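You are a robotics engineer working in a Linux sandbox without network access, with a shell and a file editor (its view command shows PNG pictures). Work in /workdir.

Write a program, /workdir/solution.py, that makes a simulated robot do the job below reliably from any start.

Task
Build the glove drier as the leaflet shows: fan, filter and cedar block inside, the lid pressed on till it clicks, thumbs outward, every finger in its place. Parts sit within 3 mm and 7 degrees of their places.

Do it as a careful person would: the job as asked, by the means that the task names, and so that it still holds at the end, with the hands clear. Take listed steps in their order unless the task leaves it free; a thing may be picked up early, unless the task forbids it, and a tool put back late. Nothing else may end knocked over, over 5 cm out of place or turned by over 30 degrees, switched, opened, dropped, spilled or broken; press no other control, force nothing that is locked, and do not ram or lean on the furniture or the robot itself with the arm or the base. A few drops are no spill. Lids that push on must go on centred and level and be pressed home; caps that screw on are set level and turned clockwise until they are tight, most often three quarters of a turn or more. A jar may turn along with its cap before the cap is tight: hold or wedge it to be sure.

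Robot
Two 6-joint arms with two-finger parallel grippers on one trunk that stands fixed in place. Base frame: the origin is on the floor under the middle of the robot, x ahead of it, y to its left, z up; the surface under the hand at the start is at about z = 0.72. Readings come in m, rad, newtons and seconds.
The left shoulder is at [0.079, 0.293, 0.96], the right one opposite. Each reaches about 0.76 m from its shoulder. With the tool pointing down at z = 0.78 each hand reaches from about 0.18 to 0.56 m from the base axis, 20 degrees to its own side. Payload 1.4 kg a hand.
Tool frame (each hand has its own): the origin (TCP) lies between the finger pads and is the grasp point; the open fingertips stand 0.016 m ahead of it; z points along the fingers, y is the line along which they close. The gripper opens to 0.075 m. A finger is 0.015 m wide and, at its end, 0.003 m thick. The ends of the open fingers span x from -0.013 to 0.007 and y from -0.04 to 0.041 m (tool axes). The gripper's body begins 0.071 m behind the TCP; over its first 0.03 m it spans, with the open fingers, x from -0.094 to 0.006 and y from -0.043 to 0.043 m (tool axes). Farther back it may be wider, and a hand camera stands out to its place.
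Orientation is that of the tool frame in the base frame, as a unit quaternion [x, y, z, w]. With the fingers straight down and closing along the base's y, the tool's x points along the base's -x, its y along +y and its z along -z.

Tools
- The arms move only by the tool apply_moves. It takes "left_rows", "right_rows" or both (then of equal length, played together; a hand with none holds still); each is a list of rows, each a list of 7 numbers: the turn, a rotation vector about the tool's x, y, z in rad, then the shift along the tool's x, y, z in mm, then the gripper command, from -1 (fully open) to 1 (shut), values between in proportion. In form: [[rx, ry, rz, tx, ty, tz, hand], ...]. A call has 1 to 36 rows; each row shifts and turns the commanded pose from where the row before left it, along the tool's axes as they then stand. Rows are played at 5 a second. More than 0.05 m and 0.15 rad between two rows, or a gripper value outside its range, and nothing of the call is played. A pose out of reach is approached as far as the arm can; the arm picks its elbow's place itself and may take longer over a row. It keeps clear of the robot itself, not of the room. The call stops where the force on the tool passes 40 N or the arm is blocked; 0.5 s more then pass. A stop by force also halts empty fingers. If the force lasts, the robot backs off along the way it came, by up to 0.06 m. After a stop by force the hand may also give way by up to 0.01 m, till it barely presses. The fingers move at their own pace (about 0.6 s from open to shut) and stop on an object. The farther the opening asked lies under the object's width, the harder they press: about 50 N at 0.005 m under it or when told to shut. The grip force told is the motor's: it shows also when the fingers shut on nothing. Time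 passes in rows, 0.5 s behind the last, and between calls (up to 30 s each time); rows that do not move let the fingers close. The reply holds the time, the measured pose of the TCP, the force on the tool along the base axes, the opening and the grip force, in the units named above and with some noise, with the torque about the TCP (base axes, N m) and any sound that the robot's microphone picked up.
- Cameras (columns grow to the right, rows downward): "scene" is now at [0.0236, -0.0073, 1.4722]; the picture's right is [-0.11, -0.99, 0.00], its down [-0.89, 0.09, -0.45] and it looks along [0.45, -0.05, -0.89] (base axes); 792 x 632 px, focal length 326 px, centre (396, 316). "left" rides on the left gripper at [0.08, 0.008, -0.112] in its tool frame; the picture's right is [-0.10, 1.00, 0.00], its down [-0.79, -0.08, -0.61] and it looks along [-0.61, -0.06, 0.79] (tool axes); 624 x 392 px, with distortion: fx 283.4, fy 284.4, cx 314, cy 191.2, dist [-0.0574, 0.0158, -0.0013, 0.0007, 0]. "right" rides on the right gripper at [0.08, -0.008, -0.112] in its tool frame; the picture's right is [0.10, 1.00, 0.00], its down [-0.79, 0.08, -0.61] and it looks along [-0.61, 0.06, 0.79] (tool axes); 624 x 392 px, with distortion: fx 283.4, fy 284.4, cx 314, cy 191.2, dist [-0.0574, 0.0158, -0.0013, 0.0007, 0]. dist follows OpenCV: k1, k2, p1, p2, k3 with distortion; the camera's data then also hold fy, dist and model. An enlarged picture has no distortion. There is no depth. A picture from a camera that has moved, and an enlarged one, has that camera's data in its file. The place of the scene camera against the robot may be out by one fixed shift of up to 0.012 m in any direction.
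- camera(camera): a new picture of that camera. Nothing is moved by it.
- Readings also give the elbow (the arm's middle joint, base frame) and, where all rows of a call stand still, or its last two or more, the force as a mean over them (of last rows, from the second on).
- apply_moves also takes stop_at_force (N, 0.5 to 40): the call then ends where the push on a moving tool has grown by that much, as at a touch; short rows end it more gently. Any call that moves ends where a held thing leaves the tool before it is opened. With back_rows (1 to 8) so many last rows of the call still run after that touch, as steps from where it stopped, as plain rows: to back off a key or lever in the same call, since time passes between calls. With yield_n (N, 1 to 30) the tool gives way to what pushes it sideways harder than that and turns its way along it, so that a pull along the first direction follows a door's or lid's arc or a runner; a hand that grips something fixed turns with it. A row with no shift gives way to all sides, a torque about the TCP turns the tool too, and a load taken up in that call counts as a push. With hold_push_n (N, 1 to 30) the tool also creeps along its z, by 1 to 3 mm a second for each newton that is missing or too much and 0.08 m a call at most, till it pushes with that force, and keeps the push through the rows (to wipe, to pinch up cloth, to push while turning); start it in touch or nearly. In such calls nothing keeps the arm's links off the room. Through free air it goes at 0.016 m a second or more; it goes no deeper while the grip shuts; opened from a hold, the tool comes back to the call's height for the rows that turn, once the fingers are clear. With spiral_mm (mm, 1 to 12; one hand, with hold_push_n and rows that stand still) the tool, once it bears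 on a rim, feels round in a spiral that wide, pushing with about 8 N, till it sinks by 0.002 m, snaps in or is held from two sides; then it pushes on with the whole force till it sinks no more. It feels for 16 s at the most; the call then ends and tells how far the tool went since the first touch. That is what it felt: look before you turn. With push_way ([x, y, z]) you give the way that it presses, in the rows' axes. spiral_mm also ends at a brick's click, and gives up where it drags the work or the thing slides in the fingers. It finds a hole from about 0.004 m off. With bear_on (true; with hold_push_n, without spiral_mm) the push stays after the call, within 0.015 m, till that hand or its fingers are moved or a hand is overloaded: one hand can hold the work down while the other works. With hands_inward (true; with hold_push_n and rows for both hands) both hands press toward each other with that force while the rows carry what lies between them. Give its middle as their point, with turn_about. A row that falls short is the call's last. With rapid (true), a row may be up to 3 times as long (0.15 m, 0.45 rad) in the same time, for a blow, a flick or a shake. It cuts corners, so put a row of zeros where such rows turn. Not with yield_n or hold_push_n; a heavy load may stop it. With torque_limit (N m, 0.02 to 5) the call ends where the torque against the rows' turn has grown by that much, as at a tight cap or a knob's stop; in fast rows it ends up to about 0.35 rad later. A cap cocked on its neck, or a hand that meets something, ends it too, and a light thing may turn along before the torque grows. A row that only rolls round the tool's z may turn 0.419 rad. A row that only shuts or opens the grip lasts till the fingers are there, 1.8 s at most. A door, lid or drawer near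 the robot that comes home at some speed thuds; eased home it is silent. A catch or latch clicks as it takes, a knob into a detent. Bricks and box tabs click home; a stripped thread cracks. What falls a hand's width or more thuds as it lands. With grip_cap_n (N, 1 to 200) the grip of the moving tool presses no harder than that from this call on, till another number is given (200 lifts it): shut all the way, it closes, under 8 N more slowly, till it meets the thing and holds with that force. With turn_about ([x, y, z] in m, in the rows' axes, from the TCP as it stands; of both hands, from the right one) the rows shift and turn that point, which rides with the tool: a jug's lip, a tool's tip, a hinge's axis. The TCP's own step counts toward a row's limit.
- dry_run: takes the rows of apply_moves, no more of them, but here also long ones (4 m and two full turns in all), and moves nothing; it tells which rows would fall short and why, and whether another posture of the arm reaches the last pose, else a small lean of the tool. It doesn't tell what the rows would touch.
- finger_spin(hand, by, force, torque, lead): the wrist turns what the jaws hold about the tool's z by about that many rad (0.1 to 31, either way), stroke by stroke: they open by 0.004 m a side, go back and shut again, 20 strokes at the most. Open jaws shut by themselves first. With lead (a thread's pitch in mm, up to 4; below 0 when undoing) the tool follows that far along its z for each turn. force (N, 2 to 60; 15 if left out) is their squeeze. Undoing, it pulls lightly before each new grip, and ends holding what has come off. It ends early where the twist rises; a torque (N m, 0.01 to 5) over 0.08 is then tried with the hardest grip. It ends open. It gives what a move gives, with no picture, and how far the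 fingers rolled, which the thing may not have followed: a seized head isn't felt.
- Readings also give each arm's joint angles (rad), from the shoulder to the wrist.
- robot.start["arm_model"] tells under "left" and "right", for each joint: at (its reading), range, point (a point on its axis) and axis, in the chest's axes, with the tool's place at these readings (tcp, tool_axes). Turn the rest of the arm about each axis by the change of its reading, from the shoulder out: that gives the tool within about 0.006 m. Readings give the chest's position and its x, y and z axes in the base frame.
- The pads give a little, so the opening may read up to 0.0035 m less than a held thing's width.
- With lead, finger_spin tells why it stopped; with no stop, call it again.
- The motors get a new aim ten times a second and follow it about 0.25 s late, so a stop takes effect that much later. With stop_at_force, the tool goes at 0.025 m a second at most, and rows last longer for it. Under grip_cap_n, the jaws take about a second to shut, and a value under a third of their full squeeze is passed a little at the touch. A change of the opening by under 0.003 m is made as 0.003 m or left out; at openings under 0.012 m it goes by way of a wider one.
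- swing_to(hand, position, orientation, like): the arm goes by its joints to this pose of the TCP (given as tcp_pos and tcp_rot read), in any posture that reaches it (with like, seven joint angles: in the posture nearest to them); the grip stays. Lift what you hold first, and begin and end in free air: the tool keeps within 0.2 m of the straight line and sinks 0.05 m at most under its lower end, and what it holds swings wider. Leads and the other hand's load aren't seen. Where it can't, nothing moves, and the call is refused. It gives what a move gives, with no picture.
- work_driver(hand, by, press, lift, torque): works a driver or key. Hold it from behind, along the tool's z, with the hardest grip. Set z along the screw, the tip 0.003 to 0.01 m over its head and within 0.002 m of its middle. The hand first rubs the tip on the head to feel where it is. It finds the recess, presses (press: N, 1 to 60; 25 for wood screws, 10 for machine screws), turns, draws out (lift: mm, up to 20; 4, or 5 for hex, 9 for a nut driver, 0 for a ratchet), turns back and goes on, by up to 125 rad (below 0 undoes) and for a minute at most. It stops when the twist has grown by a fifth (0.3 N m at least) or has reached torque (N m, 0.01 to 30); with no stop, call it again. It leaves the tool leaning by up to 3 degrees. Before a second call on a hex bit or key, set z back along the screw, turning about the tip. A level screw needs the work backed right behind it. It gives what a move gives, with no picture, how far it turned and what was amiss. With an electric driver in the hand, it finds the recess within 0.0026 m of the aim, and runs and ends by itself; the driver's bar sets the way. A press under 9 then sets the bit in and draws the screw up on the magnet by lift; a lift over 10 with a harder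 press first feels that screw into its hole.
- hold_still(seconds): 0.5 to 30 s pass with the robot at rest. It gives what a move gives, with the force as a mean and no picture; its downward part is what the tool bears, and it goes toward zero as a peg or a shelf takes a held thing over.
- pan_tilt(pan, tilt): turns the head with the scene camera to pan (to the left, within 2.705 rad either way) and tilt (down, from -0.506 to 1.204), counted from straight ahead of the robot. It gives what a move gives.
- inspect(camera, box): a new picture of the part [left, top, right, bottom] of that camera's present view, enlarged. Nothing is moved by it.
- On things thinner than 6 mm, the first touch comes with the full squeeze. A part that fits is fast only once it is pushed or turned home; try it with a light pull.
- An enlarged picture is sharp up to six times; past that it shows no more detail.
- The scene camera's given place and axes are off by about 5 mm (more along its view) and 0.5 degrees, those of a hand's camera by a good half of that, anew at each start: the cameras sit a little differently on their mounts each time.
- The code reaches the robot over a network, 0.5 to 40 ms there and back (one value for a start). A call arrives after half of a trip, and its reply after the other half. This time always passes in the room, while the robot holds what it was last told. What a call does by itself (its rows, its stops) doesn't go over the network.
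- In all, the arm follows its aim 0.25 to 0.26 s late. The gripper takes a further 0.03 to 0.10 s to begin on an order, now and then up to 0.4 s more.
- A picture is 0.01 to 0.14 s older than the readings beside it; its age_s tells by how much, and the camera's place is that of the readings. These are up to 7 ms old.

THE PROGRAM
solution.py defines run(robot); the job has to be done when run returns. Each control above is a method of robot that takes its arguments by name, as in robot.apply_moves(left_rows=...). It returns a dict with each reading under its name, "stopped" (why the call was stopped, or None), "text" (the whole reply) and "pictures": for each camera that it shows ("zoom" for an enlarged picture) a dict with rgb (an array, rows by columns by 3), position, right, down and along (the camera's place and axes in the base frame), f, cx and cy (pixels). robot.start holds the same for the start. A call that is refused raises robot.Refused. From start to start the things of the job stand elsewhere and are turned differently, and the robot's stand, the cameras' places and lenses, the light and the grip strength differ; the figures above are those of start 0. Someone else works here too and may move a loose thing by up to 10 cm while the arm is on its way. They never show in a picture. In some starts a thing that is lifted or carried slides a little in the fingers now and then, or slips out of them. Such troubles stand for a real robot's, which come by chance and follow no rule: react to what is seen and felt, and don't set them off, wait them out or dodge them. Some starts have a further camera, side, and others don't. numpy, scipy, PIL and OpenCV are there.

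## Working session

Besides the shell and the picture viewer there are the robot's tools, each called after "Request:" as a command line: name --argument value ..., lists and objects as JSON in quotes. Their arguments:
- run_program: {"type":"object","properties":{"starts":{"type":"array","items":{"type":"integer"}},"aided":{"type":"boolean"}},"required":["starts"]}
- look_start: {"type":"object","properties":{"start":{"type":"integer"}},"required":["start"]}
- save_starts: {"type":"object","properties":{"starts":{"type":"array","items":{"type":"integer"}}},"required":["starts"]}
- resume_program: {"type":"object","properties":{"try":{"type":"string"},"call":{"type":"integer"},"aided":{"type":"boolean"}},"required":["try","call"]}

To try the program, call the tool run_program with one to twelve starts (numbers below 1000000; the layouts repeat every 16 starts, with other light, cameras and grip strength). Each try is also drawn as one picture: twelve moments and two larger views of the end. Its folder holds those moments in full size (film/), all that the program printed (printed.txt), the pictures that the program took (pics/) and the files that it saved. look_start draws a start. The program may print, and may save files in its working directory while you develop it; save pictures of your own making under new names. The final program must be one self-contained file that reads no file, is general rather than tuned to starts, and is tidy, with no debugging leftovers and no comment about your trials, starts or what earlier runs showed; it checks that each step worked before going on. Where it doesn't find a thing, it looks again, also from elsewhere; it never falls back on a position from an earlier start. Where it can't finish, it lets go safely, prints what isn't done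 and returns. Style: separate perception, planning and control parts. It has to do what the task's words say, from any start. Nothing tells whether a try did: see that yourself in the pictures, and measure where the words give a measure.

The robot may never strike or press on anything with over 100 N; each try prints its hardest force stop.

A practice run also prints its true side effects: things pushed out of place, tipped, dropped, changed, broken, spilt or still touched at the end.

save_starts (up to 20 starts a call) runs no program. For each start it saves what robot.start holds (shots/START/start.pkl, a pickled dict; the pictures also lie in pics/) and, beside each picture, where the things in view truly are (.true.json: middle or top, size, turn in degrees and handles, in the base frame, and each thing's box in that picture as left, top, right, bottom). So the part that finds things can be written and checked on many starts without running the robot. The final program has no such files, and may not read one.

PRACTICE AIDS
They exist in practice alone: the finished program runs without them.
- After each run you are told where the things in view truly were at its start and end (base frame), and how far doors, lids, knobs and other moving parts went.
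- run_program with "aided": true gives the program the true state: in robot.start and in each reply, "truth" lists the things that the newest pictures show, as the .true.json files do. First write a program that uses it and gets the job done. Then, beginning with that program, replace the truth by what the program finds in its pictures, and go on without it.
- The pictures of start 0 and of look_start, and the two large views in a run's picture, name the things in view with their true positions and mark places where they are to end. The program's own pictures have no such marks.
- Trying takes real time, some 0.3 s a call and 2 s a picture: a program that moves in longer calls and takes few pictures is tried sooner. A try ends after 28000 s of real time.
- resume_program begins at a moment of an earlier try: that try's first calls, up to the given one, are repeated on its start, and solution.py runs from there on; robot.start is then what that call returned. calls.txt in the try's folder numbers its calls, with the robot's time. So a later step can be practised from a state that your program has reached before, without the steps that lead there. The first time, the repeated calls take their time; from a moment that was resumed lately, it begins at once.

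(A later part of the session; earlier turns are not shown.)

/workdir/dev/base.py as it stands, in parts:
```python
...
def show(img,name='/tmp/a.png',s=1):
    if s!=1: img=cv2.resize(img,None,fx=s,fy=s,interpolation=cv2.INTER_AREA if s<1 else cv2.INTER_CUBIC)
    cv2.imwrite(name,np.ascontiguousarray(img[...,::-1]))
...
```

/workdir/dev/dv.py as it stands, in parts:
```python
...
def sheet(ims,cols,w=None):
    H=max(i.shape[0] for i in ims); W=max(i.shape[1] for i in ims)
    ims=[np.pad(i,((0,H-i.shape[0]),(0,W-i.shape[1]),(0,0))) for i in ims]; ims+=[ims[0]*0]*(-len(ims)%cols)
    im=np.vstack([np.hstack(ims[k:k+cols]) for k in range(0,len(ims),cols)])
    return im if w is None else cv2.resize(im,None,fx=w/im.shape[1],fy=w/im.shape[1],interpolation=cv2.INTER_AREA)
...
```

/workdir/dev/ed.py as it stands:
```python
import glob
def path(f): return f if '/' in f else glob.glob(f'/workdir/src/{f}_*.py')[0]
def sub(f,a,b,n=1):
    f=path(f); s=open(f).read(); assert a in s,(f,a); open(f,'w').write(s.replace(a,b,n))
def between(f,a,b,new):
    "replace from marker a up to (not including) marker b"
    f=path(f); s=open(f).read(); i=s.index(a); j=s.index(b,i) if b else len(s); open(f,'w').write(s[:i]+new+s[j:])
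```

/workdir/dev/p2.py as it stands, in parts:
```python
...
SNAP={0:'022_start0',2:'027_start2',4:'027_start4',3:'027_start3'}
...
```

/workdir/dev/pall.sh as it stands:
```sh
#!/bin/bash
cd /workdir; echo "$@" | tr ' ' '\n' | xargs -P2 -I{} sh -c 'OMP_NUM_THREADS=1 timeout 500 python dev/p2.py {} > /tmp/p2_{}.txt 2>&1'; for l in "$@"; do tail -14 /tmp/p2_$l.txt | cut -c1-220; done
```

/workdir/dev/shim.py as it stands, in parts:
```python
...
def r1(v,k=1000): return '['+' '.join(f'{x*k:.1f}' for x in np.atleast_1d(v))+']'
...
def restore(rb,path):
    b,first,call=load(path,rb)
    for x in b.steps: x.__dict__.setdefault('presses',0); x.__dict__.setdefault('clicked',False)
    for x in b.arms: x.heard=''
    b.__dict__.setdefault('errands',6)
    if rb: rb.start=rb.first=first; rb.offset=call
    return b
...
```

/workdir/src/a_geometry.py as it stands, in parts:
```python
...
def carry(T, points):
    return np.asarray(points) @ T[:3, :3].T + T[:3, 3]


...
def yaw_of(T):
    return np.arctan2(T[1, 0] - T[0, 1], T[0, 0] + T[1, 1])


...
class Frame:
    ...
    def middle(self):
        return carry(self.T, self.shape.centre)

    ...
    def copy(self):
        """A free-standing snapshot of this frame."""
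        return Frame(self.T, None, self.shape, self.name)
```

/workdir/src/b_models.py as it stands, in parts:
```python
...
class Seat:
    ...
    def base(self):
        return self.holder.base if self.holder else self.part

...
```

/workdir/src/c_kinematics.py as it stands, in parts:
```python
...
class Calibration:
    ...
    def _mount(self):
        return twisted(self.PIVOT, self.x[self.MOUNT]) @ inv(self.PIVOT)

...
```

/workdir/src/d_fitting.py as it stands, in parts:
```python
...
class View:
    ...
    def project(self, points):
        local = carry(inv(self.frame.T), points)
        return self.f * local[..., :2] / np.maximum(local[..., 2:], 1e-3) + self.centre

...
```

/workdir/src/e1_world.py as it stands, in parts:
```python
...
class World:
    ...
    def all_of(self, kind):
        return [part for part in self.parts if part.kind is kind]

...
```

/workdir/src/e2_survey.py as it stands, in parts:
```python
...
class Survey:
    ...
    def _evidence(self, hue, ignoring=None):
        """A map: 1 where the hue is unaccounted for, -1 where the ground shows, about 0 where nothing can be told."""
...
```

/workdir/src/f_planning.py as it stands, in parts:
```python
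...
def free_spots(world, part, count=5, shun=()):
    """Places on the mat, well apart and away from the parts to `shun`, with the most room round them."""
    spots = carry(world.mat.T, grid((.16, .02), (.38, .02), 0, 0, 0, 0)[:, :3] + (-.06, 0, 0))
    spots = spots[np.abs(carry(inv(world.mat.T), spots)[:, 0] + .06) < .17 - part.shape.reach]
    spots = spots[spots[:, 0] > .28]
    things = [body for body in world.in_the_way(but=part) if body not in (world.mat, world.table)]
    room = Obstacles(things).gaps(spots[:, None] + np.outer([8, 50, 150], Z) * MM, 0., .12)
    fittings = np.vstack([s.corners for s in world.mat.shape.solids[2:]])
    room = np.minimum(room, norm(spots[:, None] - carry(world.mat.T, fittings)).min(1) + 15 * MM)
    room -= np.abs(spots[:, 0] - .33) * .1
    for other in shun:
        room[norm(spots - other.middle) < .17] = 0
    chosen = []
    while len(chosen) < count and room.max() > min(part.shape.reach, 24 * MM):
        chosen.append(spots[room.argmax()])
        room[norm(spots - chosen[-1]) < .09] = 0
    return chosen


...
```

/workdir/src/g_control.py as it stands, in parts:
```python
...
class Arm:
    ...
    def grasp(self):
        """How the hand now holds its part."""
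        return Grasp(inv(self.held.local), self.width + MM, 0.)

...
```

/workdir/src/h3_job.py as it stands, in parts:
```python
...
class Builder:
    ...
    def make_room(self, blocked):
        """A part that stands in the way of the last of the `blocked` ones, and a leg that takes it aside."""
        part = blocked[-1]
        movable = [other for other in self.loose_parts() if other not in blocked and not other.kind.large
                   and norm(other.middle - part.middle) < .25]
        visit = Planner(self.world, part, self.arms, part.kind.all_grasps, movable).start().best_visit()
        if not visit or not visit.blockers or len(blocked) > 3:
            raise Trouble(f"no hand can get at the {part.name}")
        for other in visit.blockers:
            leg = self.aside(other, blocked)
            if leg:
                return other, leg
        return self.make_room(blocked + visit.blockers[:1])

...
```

```bash
cd /workdir; python - <<'E'
import sys; sys.path.insert(0,'dev')
from ed import *
sub('f','other.middle) < .17] = 0','other.middle) < .19 + part.shape.reach] = 0')
sub('h3','part.middle) < .25]','part.middle) < .19 + other.shape.reach]')
E
time dev/pall.sh 1 5 4 9 11 15 0 14 | grep -v "^real"
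```

```text
L1 stops 4 cpu 42
   cedar block [181.4 -363.1 738.6] up[0.4 -0.1 0.9] 3.7 palm r28>Z | 24.4 r50*>X | 13.8 r50*>Z | 1.5 r30
   left palm [439.9 -319.8 768.0] up[0.0 0.0 1.0] / [245.9 330.0 768.0] up[0.0 -0.0 1.0] 4.1 l28>Z | 0.9 r28
L5 stops 3 cpu 37
   cedar block [181.7 -262.0 738.0] up[0.4 -0.1 0.9] 4.9 wrist tube l44>Z | 27.8 r50*~>X | 12.1 l50*>Z | 0.7 l30
L4 stops 1 cpu 37
   cedar block [196.7 -238.8 741.0] up[-0.0 0.0 1.0] 9.2 r50~
   fan [200.9 210.6 741.0] up[0.0 0.0 1.0] 8.5 l56*~
   right palm [395.7 -554.5 734.0] up[1.0 0.0 -0.0] 15.4 r61*>X | 7.4 r33*
L9 stops 2 cpu 33
   filter [229.3 -277.0 744.0] up[-0.0 -0.0 1.0] 12.1 r8*~>Z | 0.0 r8
   right little finger [555.3 248.8 727.4] up[1.0 -0.0 0.0] 11.9 l15*>X | 3.9 r15*
L11 stops 1 cpu 38
   right little finger [614.9 219.8 727.2] up[1.0 0.1 0.0] 13.3 l15*>X | 3.8 r15*
L15 stops 3 cpu 59
   right palm [559.0 -513.1 734.0] up[1.0 0.0 0.0] 17.1 r61*>X | 7.3 r33*
   right thumb [604.6 364.8 728.9] up[1.0 -0.0 0.0] 12.4 l18*>X | 3.9 r18*
   right index finger [609.5 216.1 731.7] up[1.0 -0.1 -0.2] 12.9 l16*>X | 3.9 r16*
L0 stops 4 cpu 51
   cedar block [252.1 -447.3 741.0] up[-0.0 0.0 1.0] 7.8 little finger l15*>Z | 8.3 medium finger l16>Z | 7.2 r50>Z | 3.7 l30
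   right wrist tube [237.3 247.4 758.0] up[-0.0 -0.0 1.0] 5.8 l18*>Z | 0.5 r30
L14 stops 1 cpu 24
   left palm [378.1 -262.5 768.0] up[0.0 0.0 1.0] / [219.0 366.4 768.0] up[-0.0 0.0 1.0] 4.4 l28>Z | 0.9 l28
real	2m47.657s
user	5m26.983s
sys	0m1.009s
```

```bash
cd /workdir; cat > /tmp/t.py <<'E'
import sys; sys.path.insert(0,'/workdir/dev')
from p2 import *
TB={0:(.47,0),1:(.42,-.1),2:(.42,-.05),3:(.47,0),4:(.42,-.05),5:(.42,.05),6:(.47,0),7:(.47,0),9:(.42,-.05),10:(.42,-.05),11:(.47,0),12:(.47,-.05),13:(.42,0),14:(.42,-.05),15:(.47,0)}
for l in TB:
    b=restore(None,SNAP[l] if SNAP[l][0]=='/' else f'/workdir/runs/{SNAP[l]}/ck_0.pkl'); w=b.world; base=w.all_of(BASE)[0]
    P=[np.array([.154,.3*a.side,.89]) for a in b.arms]
    print(l,'off',r1(base.middle[:2]-TB[l]),'yaw',round(yaw_of(w.mat.T)/DEG,1),*[r1(carry(a.model._mount(),p)-p) for a,p in zip(b.arms,P)],r1(np.sqrt(np.diag(b.arms[0].model.P)[:3])))
E
python /tmp/t.py
```

```text
0 off [-10.8 -8.8] yaw 0.1 [-7.2 -10.3 -1.6] [2.4 -9.2 1.0] [3.6 3.8 4.9]
1 off [-0.5 0.5] yaw 0.0 [1.1 -4.1 2.0] [6.4 3.5 1.6] [4.2 3.9 4.8]
2 off [-0.1 0.3] yaw 0.0 [-20.8 2.6 -2.9] [-7.8 -3.1 0.2] [3.4 3.9 4.5]
3 off [-6.5 7.9] yaw -0.2 [-12.2 12.0 1.7] [-21.8 7.8 0.8] [3.3 3.7 4.5]
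4 off [-1.4 0.0] yaw -0.0 [-0.1 -3.0 -0.9] [-4.5 0.4 0.5] [3.9 3.9 5.0]
5 off [-0.3 -0.8] yaw -0.1 [32.6 -3.2 -4.0] [-0.5 -1.9 -1.7] [3.6 3.3 3.7]
6 off [-4.7 -8.9] yaw -0.0 [-4.7 -6.3 4.2] [-8.8 -14.1 7.5] [3.4 3.8 4.6]
7 off [-5.7 1.5] yaw -0.5 [-3.6 5.1 5.1] [-0.4 4.6 0.8] [3.4 3.7 3.4]
9 off [-0.5 -0.1] yaw 0.0 [1.7 -3.5 0.4] [-1.1 -0.1 3.4] [3.5 3.7 4.0]
10 off [-2.0 -0.3] yaw -0.1 [-0.2 -2.7 2.7] [11.1 0.9 -1.6] [3.3 3.7 3.6]
11 off [5.7 -4.1] yaw -0.3 [25.2 2.0 3.1] [31.4 1.6 3.6] [3.3 3.3 3.6]
12 off [-2.0 -10.3] yaw 0.1 [4.6 -12.8 1.6] [2.8 -8.5 3.2] [3.2 3.6 3.2]
13 off [-0.9 0.5] yaw -0.0 [14.8 -1.5 -1.1] [-4.1 1.8 -2.8] [3.4 3.5 3.7]
14 off [-0.7 0.9] yaw 0.1 [6.5 2.4 -3.5] [4.0 4.4 6.6] [3.5 3.6 3.6]
15 off [-2.5 -16.1] yaw -0.1 [11.7 -13.7 -0.9] [7.9 -9.1 0.6] [3.2 3.4 3.2]
```

```bash
cd /workdir
cat > /tmp/t.py <<'E'
import sys; sys.path.insert(0,'/workdir/dev')
from shim import *
b=restore(None,'/workdir/runs/029_start60/ck_0.pkl'); w=b.world; o=b.place.overview
c=o.small.project(np.array([.62,-.41,.73])).astype(int); s=np.s_[c[1]-70:c[1]+50,c[0]-90:c[0]+90]
im=o.small.image.copy(); im[o.behind]=im[o.behind]*.6+(100,0,0)
e=o._evidence('white'); ims=[o.small.image[s],im[s],np.dstack([((e+1)*127).astype(np.uint8)]*3)[s],np.dstack([o.hues['ground'].astype(np.uint8)*255]*3)[s]]
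show(sheet([cv2.resize(i,None,fx=2.5,fy=2.5,interpolation=cv2.INTER_NEAREST) for i in ims],4),'/tmp/a.jpg')
E
python /tmp/t.py
```

```text
(no output)
```

View /tmp/a.jpg

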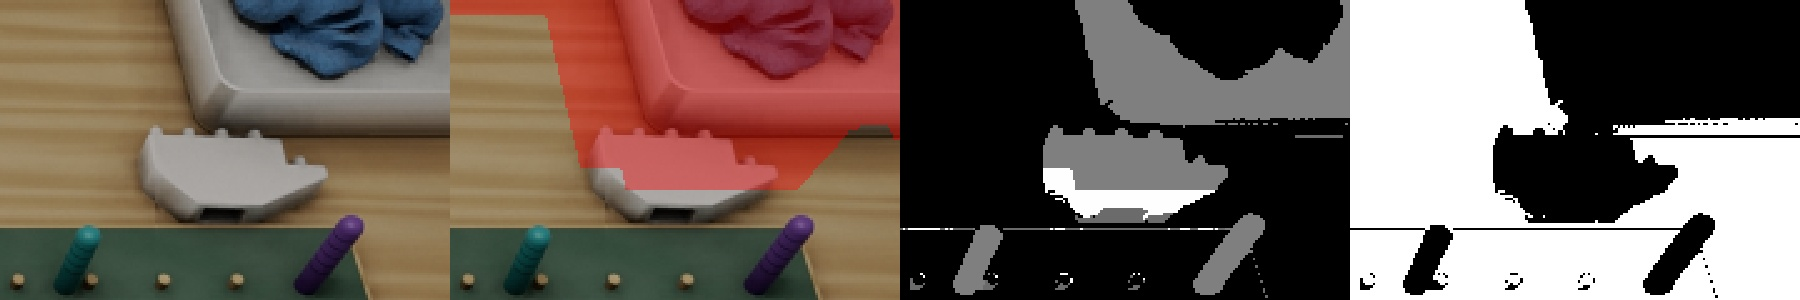

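```bash
cd /workdir; ls; wc -l src/*.py; ls runs | tail -30
```

```text
data
dev
pics
runs
shots
snaps
solution.py
src
start0
   266 src/a_geometry.py
   275 src/b_models.py
   148 src/c_kinematics.py
   335 src/d_fitting.py
   162 src/e1_world.py
   266 src/e2_survey.py
    91 src/e3_looks.py
   389 src/f_planning.py
   245 src/g_control.py
   150 src/h1_workplace.py
   220 src/h2_handling.py
   177 src/h3_job.py
  2724 total
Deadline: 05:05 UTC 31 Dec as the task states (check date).
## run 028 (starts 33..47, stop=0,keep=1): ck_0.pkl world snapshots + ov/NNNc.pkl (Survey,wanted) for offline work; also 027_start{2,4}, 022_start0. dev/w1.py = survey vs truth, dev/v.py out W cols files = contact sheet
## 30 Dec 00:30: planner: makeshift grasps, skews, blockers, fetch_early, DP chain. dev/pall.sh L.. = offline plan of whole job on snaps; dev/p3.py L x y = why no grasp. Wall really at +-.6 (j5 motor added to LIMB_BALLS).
019_start26
020_start0
021_start0
022_start0
023_start0
024_start0
025_start0
026_start1
026_start2
027_start1
027_start2
027_start3
027_start4
028_start33
028_start35
028_start37
028_start38
028_start39
028_start40
028_start41
028_start42
028_start43
028_start44
028_start45
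028_start47
029_start46
029_start48
029_start51
029_start60
030_start48
```

```bash
cd /workdir; cat src/a_*.py src/b_*.py
```

```text
import itertools

import cv2
import numpy as np
from scipy.optimize import least_squares
from scipy.spatial import ConvexHull, HalfspaceIntersection
from scipy.spatial.transform import Rotation

MM = 1e-3
DEG = np.pi / 180
X, Y, Z = np.eye(3)


class Trouble(Exception):
    """A step did not work out; the message says what was seen or felt."""


def note(*what):
    """Progress report."""
    print(*what)


# ======================================================================================
# Geometry: rigid poses and convex solids
# ======================================================================================

def norm(v):
    return np.sqrt((np.asarray(v, float) ** 2).sum(-1))


def unit(v):
    return np.asarray(v, float) / np.maximum(norm(v), 1e-12)[..., None]


def rot(vector):
    return cv2.Rodrigues(np.asarray(vector, float))[0]


def rotvec(R):
    return Rotation.from_matrix(R).as_rotvec()


def pose(R=None, p=(0, 0, 0)):
    T = np.eye(4)
    T[:3, 3] = p
    if R is not None:
        T[:3, :3] = R
    return T


def shift(x, y, z):
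    return pose(None, (x, y, z))


def turn(axis, angle):
    return pose(rot(np.asarray(axis) * angle))


def inv(T):
    return pose(T[:3, :3].T, -T[:3, :3].T @ T[:3, 3])


def rigid(T):
    """T with the rounding errors taken out of its rotation."""
    R = T[:3, :3]
    return pose(1.5 * R - .5 * R @ R.T @ R, T[:3, 3])


def carry(T, points):
    return np.asarray(points) @ T[:3, :3].T + T[:3, 3]


def moved(T, by):
    """T shifted along the axes of its parent frame."""
    return pose(T[:3, :3], T[:3, 3] + by)


def twisted(T, x):
    """T shifted by x[:3] and turned by x[3:], both in its own axes."""
    return T @ pose(rot(x[3:]), x[:3])


def twist(A, B):
    """The inverse of twisted: what takes A to B."""
    D = inv(A) @ B
    return np.r_[D[:3, 3], rotvec(D[:3, :3])]


def blend(A, B, t):
    return twisted(A, twist(A, B) * t)


def angle_between(a, b):
    return np.arccos(np.clip(unit(a) @ unit(b), -1, 1))


def aligning(a, b):
    """The least rotation that takes direction a to direction b."""
    axis = np.cross(a, b)
    if norm(axis) < 1e-9:
        axis = np.cross(a, X if abs(unit(a)[0]) < .9 else Y)
    return rot(unit(axis) * angle_between(a, b))


def yaw_of(T):
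    return np.arctan2(T[1, 0] - T[0, 1], T[0, 0] + T[1, 1])


def hull_faces(points):
    """Planes (normal, offset) of the convex hull, and its edges as (start, end, face, face)."""
    hull = ConvexHull(points)
    planes, face_of = [], []
    for equation in hull.equations:
        same = np.flatnonzero(np.abs(np.reshape(planes, (-1, 4)) - equation).max(1) < 1e-6)
        face_of.append(same[0] if len(same) else len(planes))
        if not len(same):
            planes.append(equation)
    edges = [(*points[np.delete(hull.simplices[i], k)], face_of[i], face_of[j])
             for i, around in enumerate(hull.neighbors) for k, j in enumerate(around)
             if i < j and face_of[i] != face_of[j]]
    return np.array(planes), edges


class Solid:
    """The convex hull of points given in mm, with edges rounded by `radius` mm.

    `traced` solids lend their edges to pose fitting; `paint` is a flat mark with no bulk.
    """

    def __init__(self, points, colour, radius=0., traced=True, paint=False):
        points = np.array(points, float) * MM
        self.colour, self.radius, self.traced, self.paint = np.array(colour, float), radius * MM, traced, paint
        self.planes, self.edges = hull_faces(points)
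        self.corners = points[ConvexHull(points).vertices]
        self.normals = self.planes[:, :3]
        if radius:
            core = HalfspaceIntersection(self.planes + [0, 0, 0, self.radius], self.corners.mean(0))
            planes, self.edges = hull_faces(np.unique(core.intersections.round(10), axis=0))
            self.normals = planes[:, :3]


def box(x, y, z):
    """Corners of a box; a single number stands for a range from minus to plus that."""
    return np.array(list(itertools.product(*[(-r, r) if np.isscalar(r) else r for r in (x, y, z)])), float)


def lathe(profile, at=(0, 0), sides=24):
    """Points of a body turned about a vertical axis, from (radius, height) pairs."""
    angles = (np.arange(sides) + .5) * 2 * np.pi / sides
    grow = 2 / (1 + np.cos(np.pi / sides))
    return np.array([(at[0] + r * grow * np.cos(a), at[1] + r * grow * np.sin(a), z)
                     for r, z in profile for a in angles])


def slab(outline, x):
    """Points of an outline in (y, z), drawn out along x."""
    return np.array([(side, y, z) for side in ((-x, x) if np.isscalar(x) else x) for y, z in outline], float)


class Shape:
    """A union of convex solids, with points along its edges and over its skin."""

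    def __init__(self, solids, step=1.5 * MM):
        self.solids = solids
        self.bulk = [s for s in solids if not s.paint]
        self.planes = np.vstack([s.planes for s in solids])
        self.starts = np.cumsum([0] + [len(s.planes) for s in solids[:-1]])
        self.owner = np.repeat(np.arange(len(solids)), [len(s.planes) for s in solids])
        self.colours = np.array([s.colour for s in solids])
        self.corners = np.vstack([s.corners for s in solids])
        self.low, self.high = self.corners.min(0), self.corners.max(0)
        self.centre = (self.low + self.high) / 2
        self.reach = norm(self.corners - self.centre).max()
        self._sample_edges(step)
        self._skins = {}

    def _sample_edges(self, step):
        rows = [np.zeros((0, 14))]
        for index, solid in enumerate(self.solids):
            for a, b, f, g in solid.edges if solid.traced else ():
                length = norm(b - a)
                count = int(np.clip(round(length / step), 1, 120))
                if length > .2 * MM:
                    along = a + (b - a) * (np.arange(count)[:, None] + .5) / count
                    rest = np.r_[(b - a) / length, solid.normals[f], solid.normals[g], solid.radius, index]
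                    rows.append(np.c_[along, np.tile(rest, (count, 1))])
        rows = np.vstack(rows)
        points, normals, radius, index = rows[:, :3], rows[:, 6:12].reshape(-1, 2, 3), rows[:, 12], rows[:, 13].astype(int)
        bare = np.zeros((len(rows), 2), bool)
        for k in (0, 1):
            inward = -unit(normals[:, 1 - k] - normals[:, k] * (normals[:, 0] * normals[:, 1]).sum(1)[:, None])
            depth = self.depths(points + normals[:, k] * (radius[:, None] + .05 * MM) + inward * .2 * MM)
            depth[np.arange(len(rows)), index] = 1
            depth[:, [s.paint for s in self.solids]] = 1
            bare[:, k] = depth.min(1) > 0
        keep = bare.any(1)
        self.edge_points, self.edge_ways, self.edge_normals = points[keep], rows[keep, 3:6], normals[keep]
        self.edge_radius, self.edge_solid, self.edge_bare = radius[keep], index[keep], bare[keep]

    def depths(self, points):
        """For each point and solid, a lower bound of the distance (negative inside)."""
        return np.maximum.reduceat(points @ self.planes[:, :3].T + self.planes[:, 3], self.starts, axis=1)

    def distance(self, points):
        return self.depths(points).min(1)

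    def cast(self, origin, ways, skip):
        """Where rays first meet a solid other than `skip`: distance, solid and face normal."""
        height = (self.planes[:, :3] @ origin + self.planes[:, 3]).astype(np.float32)
        slope = (ways @ self.planes[:, :3].T).astype(np.float32)
        with np.errstate(divide="ignore", invalid="ignore"):
            t = -height / slope
        entry = np.where(slope < 0, t, np.float32(-9))
        enter = np.maximum.reduceat(entry, self.starts, axis=1)
        leave = np.minimum.reduceat(np.where(slope < 0, np.float32(9), t), self.starts, axis=1)
        enter[~((enter < leave) & (enter > 0)) | (skip[:, None] == np.arange(len(self.solids)))] = np.inf
        solid = enter.argmin(1)
        face = np.where(self.owner == solid[:, None], entry, -np.inf).argmax(1)
        return enter.min(1), solid, self.planes[face, :3]

    def skin(self, spacing):
        """Points about `spacing` apart that cover the surface, corners included."""
        if spacing not in self._skins:
            points = []
            for solid in self.bulk:
                for a, b, c in solid.corners[ConvexHull(solid.corners).simplices]:
                    n = int(np.ceil(max(norm(b - a), norm(c - a), norm(c - b)) / spacing * 1.5))
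                    i, j = np.triu_indices(n + 1)
                    points.append(a + np.outer(i / n, b - a) + np.outer(1 - j / n, c - a))
            points = np.vstack(points)
            points = points[self.distance(points) > -.3 * MM]
            points = points[np.argsort(-norm(points - self.centre))]
            self._skins[spacing] = points[np.unique(np.floor(points / spacing), axis=0, return_index=True)[1]]
        return self._skins[spacing]


class Frame:
    """A pose that hangs from a parent frame; with a shape, it is a body of the scene."""

    def __init__(self, local=None, parent=None, shape=None, name=""):
        self.local = np.eye(4) if local is None else local
        self.parent, self.shape, self.name = parent, shape, name

    @property
    def T(self):
        return self.local if self.parent is None else self.parent.T @ self.local

    @T.setter
    def T(self, T):
        self.local = rigid(T if self.parent is None else inv(self.parent.T) @ T)

    @property
    def middle(self):
        return carry(self.T, self.shape.centre)

    def hang_from(self, parent):
        T = self.T
        self.parent = parent
        self.T = T

    def hangs_from(self, other):
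        return self is other or (self.parent is not None and self.parent.hangs_from(other))

    def copy(self):
        """A free-standing snapshot of this frame."""
        return Frame(self.T, None, self.shape, self.name)
# ======================================================================================
# Models: the parts, their surroundings and the gripper (sizes in mm)
# ======================================================================================

WHITE, GREY, BLACK = (228, 228, 226), (175, 175, 178), (46, 46, 48)
WOOD, FELT = (192, 164, 117), (75, 99, 80)
MAT_THICKNESS = 9 * MM
OPEN = 75 * MM


def peg(radius, low, high, at=(0, 0)):
    return lathe([(radius, low), (radius, high - 1), (radius - 1, high)], at, 16)


def spigot(x, y, low, high, at=(0, 0)):
    return np.r_[box(x, y, (low, high - 1.2)), box(x - 1.2, y - 1.2, (high - 1.2, high))] + (*at, 0)


def mat_shape():
    solids = [Solid(box((-230.3, 110), 440.3, (-9, -.1)), WOOD), Solid(box((-226.2, 105.8), 436.2, (-1, 0)), FELT)]
    for side in (1, -1):
        solids += [Solid(peg(4, 0, 10, (55, side * y)), WOOD) for y in range(195, 400, 50)]
        solids.append(Solid(spigot(8.6, 14.6, 0, 12.2, (-45, side * 300)), WOOD))
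    solids += [Solid(box((-165, -125), (y - 3, y + 3), (0, 8.2)), WOOD) for y in (-362.4, -378)]
    return Shape(solids, 3 * MM)


def base_shape():
    solids = [Solid(box(51, 136, (0, 8)), WHITE, traced=False), Solid(lathe([(19, 8), (19, 12.2)], sides=32), BLACK),
              Solid(peg(2.6, 12.2, 34.3), (120, 120, 120))]
    for s in (1, -1):
        solids += [Solid(box((s * 50.8, s * 55), 140, (0, 46)), WHITE, .6),
                   Solid(box(55, (s * 135.8, s * 140), (0, 46)), WHITE, .6),
                   Solid(box(18.5, (88 + s * 25.6, 88 + s * 28.5), (8, 16)), WHITE)]
        for t in (1, -1):
            solids += [Solid(box((t * 15.6, t * 18.5), (88 + s * 12.2, 88 + s * 25.6), (8, 16)), WHITE),
                       Solid(box((t * 43, t * 50.8), (-80 + s * 4.3, -80 + s * 8.5), (8, 35.3)), WHITE)]
    return Shape(solids, 2 * MM)


def lid_shape():
    solids = [Solid(box(55, 140, (0, 4)), GREY, .6), Solid(box(50.5, 135.5, (-7, 0)), GREY, traced=False),
              Solid(lathe([(14, 4), (14, 22.4), (12.2, 24.2)], sides=32), WHITE)]
    for y in (72, -72):
        solids += [Solid(spigot(9, 15, 4, 22, (0, y)), (150, 150, 153)),
                   Solid(box(4.9, (y - 10.9, y + 10.9), (21, 22.05)), BLACK, paint=True)]
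    return Shape(solids, 2 * MM)


def wrist_shape():
    return Shape([Solid(box(15, 22, (0, 40.2)), BLACK, 4.7), Solid(spigot(9, 15, 40.2, 58), (66, 66, 68))])


def palm_shape():
    foot = box(14, 21.8, (0, 5.4))
    solids = [Solid(np.r_[foot, box(14, 48, (31, 61))], WHITE, .6),
              Solid(np.r_[foot, box(14, (21.8, 75.2), (29.7, 37))], WHITE, .6),
              Solid(peg(4.4, 37, 54, (0, 64.2)), WHITE)]
    return Shape(solids + [Solid(peg(4.4, 61, 78, (0, y)), WHITE) for y in (-36, -12, 12, 36)])


def filter_shape():
    mesh = [Solid(box(46.9, (s * 3, s * 4.05), (3.6, 26.4)), (205, 205, 208), paint=True) for s in (1, -1)]
    return Shape([Solid(box(50.5, 4, (0, 30)), (45, 125, 200), .5)] + mesh)


def fan_shape():
    return Shape([Solid(lathe([(28, 0), (28, 24)], sides=48), BLACK),
                  Solid(lathe([(22, 23), (22, 24.05)], sides=32), (22, 22, 22), paint=True)])


def tube_shape(radius, height, colour):
    dome = [(radius * np.cos(a), height - radius * (1 - np.sin(a))) for a in np.radians([0, 18, 36, 54, 72, 86])]
    return Shape([Solid(lathe([(radius, 0)] + dome), colour)])


def finger_shape(side):
    """A finger in the tool's axes, with its pad at y = 0."""
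    def cut(z, back, front, inner, outer):
        return box((back, front), (side * inner, side * outer), (z, z))

    tip, waist, root = cut(15.4, -5.7, 6.5, 0, 2.8), cut(-12, -29, 7.4, .8, 7.1), cut(-54, -62, 8.8, 2.7, 23)
    heel = np.r_[root, cut(-66, -90, 8, 2.7, 24), cut(-49, -90, -62, 2.7, 22), cut(-38, -60, -50, 2.7, 17)]
    return Shape([Solid(np.r_[tip, waist], BLACK), Solid(np.r_[waist, root], BLACK), Solid(heel, BLACK, traced=False)], MM)


def block(x, y, z, colour=BLACK):
    """A box that only hides things or stands in the way."""
    return Shape([Solid(box(x, y, z), colour, traced=False)])


FINGERS = [finger_shape(1), finger_shape(-1)]
GRIPPER = Shape([Solid(points, BLACK, traced=False) for points in (
    box((-94, 8), 45, (-92, -66)), lathe([(31, -170), (31, -92)], (-44, 0), 12), box((-96, -70), 20, (-122, -92)))])
CAMERA_MOUNT = Shape([Solid(np.r_[box((66, 104), 24, (-136, -98)), box((-20, 0), 14, (-135, -110))], BLACK, traced=False)])
LIMBS = {1: block(45, 45, (0, 300)), 2: block((-45, 285), 45, (-20, 105)), 3: block(42, 42, (-110, 30))}
PLATE = Shape([Solid(box((-300, 154), 407, (885, 893)), (70, 70, 70))])
TRUNK = Shape([Solid(box((-300, 157), 412, (865, 897)), BLACK, traced=False),
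               Solid(box((-300, 140), 407, (0, 850)), BLACK, traced=False)])


class Grasp:
    """Where the tool stands in a part's axes, how wide the part is there and what speaks against it."""

    def __init__(self, T, width, cost):
        self.T, self.width, self.cost = T, width, cost


FINGERTIP = box((-5.7, 6.5), 0, (15.4, 15.4))


def grasps_across(axis, width, spots, angles, cost=0., down=-Z, bite=None):
    """Grasps that close along `axis` on the spots, coming in at the given angles from the direction `down`.

    With `bite`, the fingers take hold by their very tips, which go only so far past the spot in that direction.
    """
    grasps = []
    for spot, angle, sign in itertools.product(spots, angles, (1, -1)):
        y, z = axis * sign, rot(axis * angle * DEG) @ down
        R, tcp = np.c_[np.cross(y, z), y, z], np.array(spot, float)
        if bite is not None:
            tcp -= z * 10
            tcp += down * (bite - ((tcp - spot + FINGERTIP @ R.T) @ down).max())
        grasps.append(Grasp(pose(R, tcp * MM), width * MM, cost))
    return grasps


def grasps_on_corners(axis, width, middle, corners, cost, bite):
    """Fingertip grasps from all round the corners of a box's section, which are given from its middle."""
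    return [grasp for corner in corners
            for grasp in grasps_across(axis, width, [np.add(middle, corner)], leans(55, 5), cost, -unit(np.sign(corner)), bite)]


def leans(most, step=7.5):
    return np.arange(-most, most + 1, step)


class Kind:
    """A sort of part.

    `order` turns about its z leave it as it was. It can rest with any of `ups` pointing upward.
    Its `makeshifts` are further grasps for when it is lying down or hard to get at.
    Over the last `sinks` mm it is guided into its seat, where it is pushed with the first of the `forces` that will do.
    """

    def __init__(self, name, shape, hue, order, ups, grasps=(), makeshifts=(), sinks=0, forces=(5, 10), squeeze=200):
        self.name, self.shape, self.hue, self.ups = name, shape, hue, ups
        self.grasps, self.all_grasps = grasps, [*grasps, *makeshifts]
        self.sinks, self.forces, self.push, self.squeeze = sinks * MM, forces, forces[0], squeeze
        self.round, self.large = order > 4, shape.reach > .1
        self.symmetries = np.array([turn(Z, 2 * np.pi * k / order) for k in range(order)])

    def off_rest(self, up):
        """The angle between a direction in the part's axes and the nearest that is upward when it rests."""
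        if self.round:
            up = np.array([norm(up[:2]), 0, up[2]])
        return min(angle_between(up, sign * rest) for rest in self.ups for sign in (1, -1))

    def resting(self, up, yaw, place):
        """The pose with `up` upward, in which the part's middle is over `place` and it rests at that height."""
        R = rot(Z * yaw) @ aligning(up, Z)
        low = (self.shape.corners @ R.T)[:, 2].min()
        return pose(R, np.r_[place[:2] - (R @ self.shape.centre)[:2], place[2] - low])


def tube_kind(name, radius, height, hue, colour):
    grasps = [grasp for depth, cost in ((radius + 10, 0), (radius + 5, .4))
              for grasp in grasps_across(Y, 2 * radius, [(0, 0, height - depth)], np.arange(0, 91, 7.5), cost)]
    lying = grasps_across(Y, 2 * radius, [(0, 0, height - radius - 9)], leans(60), .5, -X, radius - 2)
    lying += grasps_across(Y, 2 * radius, [(0, 0, height / 2), (0, 0, 12)], leans(60, 15), 1.5, -X, radius - 2)
    return Kind(name, tube_shape(radius, height, colour), hue, 24, [Z, X], grasps, lying, 17, (0, 2, 6))


BASE = Kind("base", base_shape(), "white", 1, [Z])
CEDAR = Kind("cedar block", Shape([Solid(box(15, 25, (0, 24)), (180, 88, 55), 1.2)]), "rust", 2, [Z, X, Y],
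             grasps_across(X, 30, [(0, 0, 20)], leans(67.5)) + grasps_across(Y, 50, [(0, 0, 25.5)], leans(67.5), .3),
             grasps_across(X, 30, [(0, 0, 24)], leans(60), 2, bite=10) + grasps_across(Y, 50, [(0, 0, 24)], leans(60), 2, bite=9)
             + grasps_on_corners(X, 30, 12 * Z, [(0, 25, 12), (0, 25, -12)], 3, 15)
             + grasps_on_corners(Y, 50, 12 * Z, [(15, 0, 12), (15, 0, -12)], 3, 15)
             + grasps_on_corners(Z, 24, 12 * Z, [(15, 25, 0), (15, -25, 0)], 3, 15),
             8)
FILTER = Kind("filter", filter_shape(), "blue", 2, [Z, Y, X],
              grasps_across(Y, 8, [(0, 0, 26)], leans(60)),
              grasps_across(Y, 8, [(22, 0, 30), (40, 0, 30)], leans(60), 4, bite=14)
              + grasps_across(Y, 8, [(50, 0, 15)], leans(45, 15), 4, -X, 20)
              + grasps_across(Z, 30, [(x, 0, 15) for x in (-30, 0, 30)], leans(52.5), 2, -Y, 2.8),
              38)
FAN = Kind("fan", fan_shape(), "black", 24, [Z, X],
           grasps_across(Y, 56, [(0, 0, 20)], np.arange(0, 68, 7.5)),
           grasps_across(Y, 56, [(0, 0, 24)], np.arange(0, 61, 5), 1.5, bite=10)
           + grasps_across(Y, 56, [(0, 0, 12)], leans(30, 15), 2, -X, 7)
           + grasps_across(Z, 24, [(28, 0, 12)], leans(45, 15), 2, -X, 14),
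           22, squeeze=25)
LID = Kind("lid", lid_shape(), "white", 2, [Z],
           [grasp for k in range(12) for grasp in grasps_across(rot(Z * k * 15 * DEG) @ Y, 28, [(0, 0, 22.5)], leans(30))],
           (), 6, (30,))
WRIST_TUBE = Kind("wrist tube", wrist_shape(), "black", 2, [Z, X, Y],
                  grasps_across(X, 30, [(0, 0, 32)], leans(67.5)) + grasps_across(Y, 44, [(0, 0, 32)], leans(67.5), .1),
                  grasps_across(X, 18, [(0, 0, 58)], leans(60), 2, bite=13)
                  + grasps_across(Y, 30, [(0, 0, 58)], leans(60), 2, bite=13)
                  + grasps_across(Y, 44, [(0, 0, 26)], leans(60, 15), 1, -X, 7)
                  + grasps_across(X, 30, [(0, 0, 26)], leans(60, 15), 1, -Y, 5),
                  18, (8, 16, 27))
PALM = Kind("palm", palm_shape(), "white", 1, [Z, X, -X],
            grasps_across(X, 28, [(0, 0, 53)], leans(67.5)),
            grasps_across(X, 28, [(0, -30, 61), (0, 30, 61)], leans(60), 3, bite=20)
            + grasps_across(Y, 32.8, [(0, 0, 78)], leans(45), 2, bite=13)
            + [grasp for up in (X, -X)
               for grasp in grasps_across(Y, 32.8, [(0, 0, 71)], leans(60), 2, -up, 8)
               + grasps_across(Y, 32.8, [(0, 0, 75)], leans(45, 5), 4, -up, 4.5)
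               + grasps_across(Z, 61, [30.5 * Z + 14 * up], leans(45), 3, -up, 10.5)],
            18, (8, 16, 27))
THUMB = tube_kind("thumb", 9, 48, "rust", (235, 120, 40))
LITTLE = tube_kind("little finger", 7.5, 50, "yellow", (232, 200, 50))
MEDIUM = tube_kind("medium finger", 8, 64, "teal", (35, 160, 160))
LONG = tube_kind("long finger", 8, 75, "purple", (125, 70, 175))


class Part(Frame):
    def __init__(self, kind, T):
        super().__init__(T, None, kind.shape, kind.name)
        self.kind = kind
        self.doubtful = False

    def keep_spin(self, before):
        """Take back a round part's turn about its own axis since it stood at `before`: no picture tells it."""
        if self.kind.round:
            self.local = pose(aligning(before[:3, 2], self.local[:3, 2]) @ before[:3, :3], self.local[:3, 3])


class Seat:
    """A place in the drier for one part of a kind, given in the axes of the part that holds it."""

    def __init__(self, name, kind, holder=None, at=(0, 0, 0), yaw=0):
        self.name, self.kind, self.holder = name, kind, holder
        self.local = pose(rot(Z * yaw), np.array(at) * MM)
        self.part, self.presses, self.clicked = None, 0, False

    @property
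    def T(self):
        return (self.holder.part or self.holder).T @ self.local

    @property
    def base(self):
        return self.holder.base if self.holder else self.part

    def symmetry_of(self, part):
        """The turn of the seat that brings it nearest to how a part stands."""
        return max(self.kind.symmetries, key=lambda S: np.trace(inv(self.T @ S) @ part.T))

    def misfit(self, part):
        """How far a part is beside the seat, how far above it, and by what angle it is off."""
        D = inv(self.T @ self.symmetry_of(part)) @ part.T
        return norm(D[:2, 3]), D[2, 3], angle_between(D[:3, 2], Z) if self.kind.round else norm(rotvec(D[:3, :3]))

    def guides(self, part):
        """Whether a part is far enough in to need no more than a push."""
        aside, gap, angle = self.misfit(part)
        return part.kind is self.kind and aside < 2.5 * MM and angle < 5 * DEG and -3 * MM < gap < self.kind.sinks * .6


def leaflet_steps():
    """The base's seat, and the other seats in the leaflet's order; a hand's fingers go in shortest first."""
    base = Seat("base", BASE)
    lid = Seat("lid", LID, base, (0, 0, 47))
    steps = [Seat("cedar block", CEDAR, base, (0, 88, 8)), Seat("filter", FILTER, base, (0, -80, 8)),
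             Seat("fan", FAN, base, (0, 0, 12.2)), lid]
    wrists = {"left": Seat("left wrist tube", WRIST_TUBE, lid, (0, 72, 4)),
              "right": Seat("right wrist tube", WRIST_TUBE, lid, (0, -72, 4), np.pi)}
    palms = {side: Seat(f"{side} palm", PALM, wrist, (0, 0, 40.2)) for side, wrist in wrists.items()}
    fingers = [("thumb", THUMB, 64.2, 38.5), ("little finger", LITTLE, -36, 61.6), ("ring finger", MEDIUM, -12, 61.6),
               ("index finger", MEDIUM, 36, 61.6), ("middle finger", LONG, 12, 61.6)]
    steps += [*wrists.values(), *palms.values()]
    steps += [Seat(f"{side} {name}", kind, palm, (0, y, z)) for side, palm in palms.items() for name, kind, y, z in fingers]
    return base, steps
```

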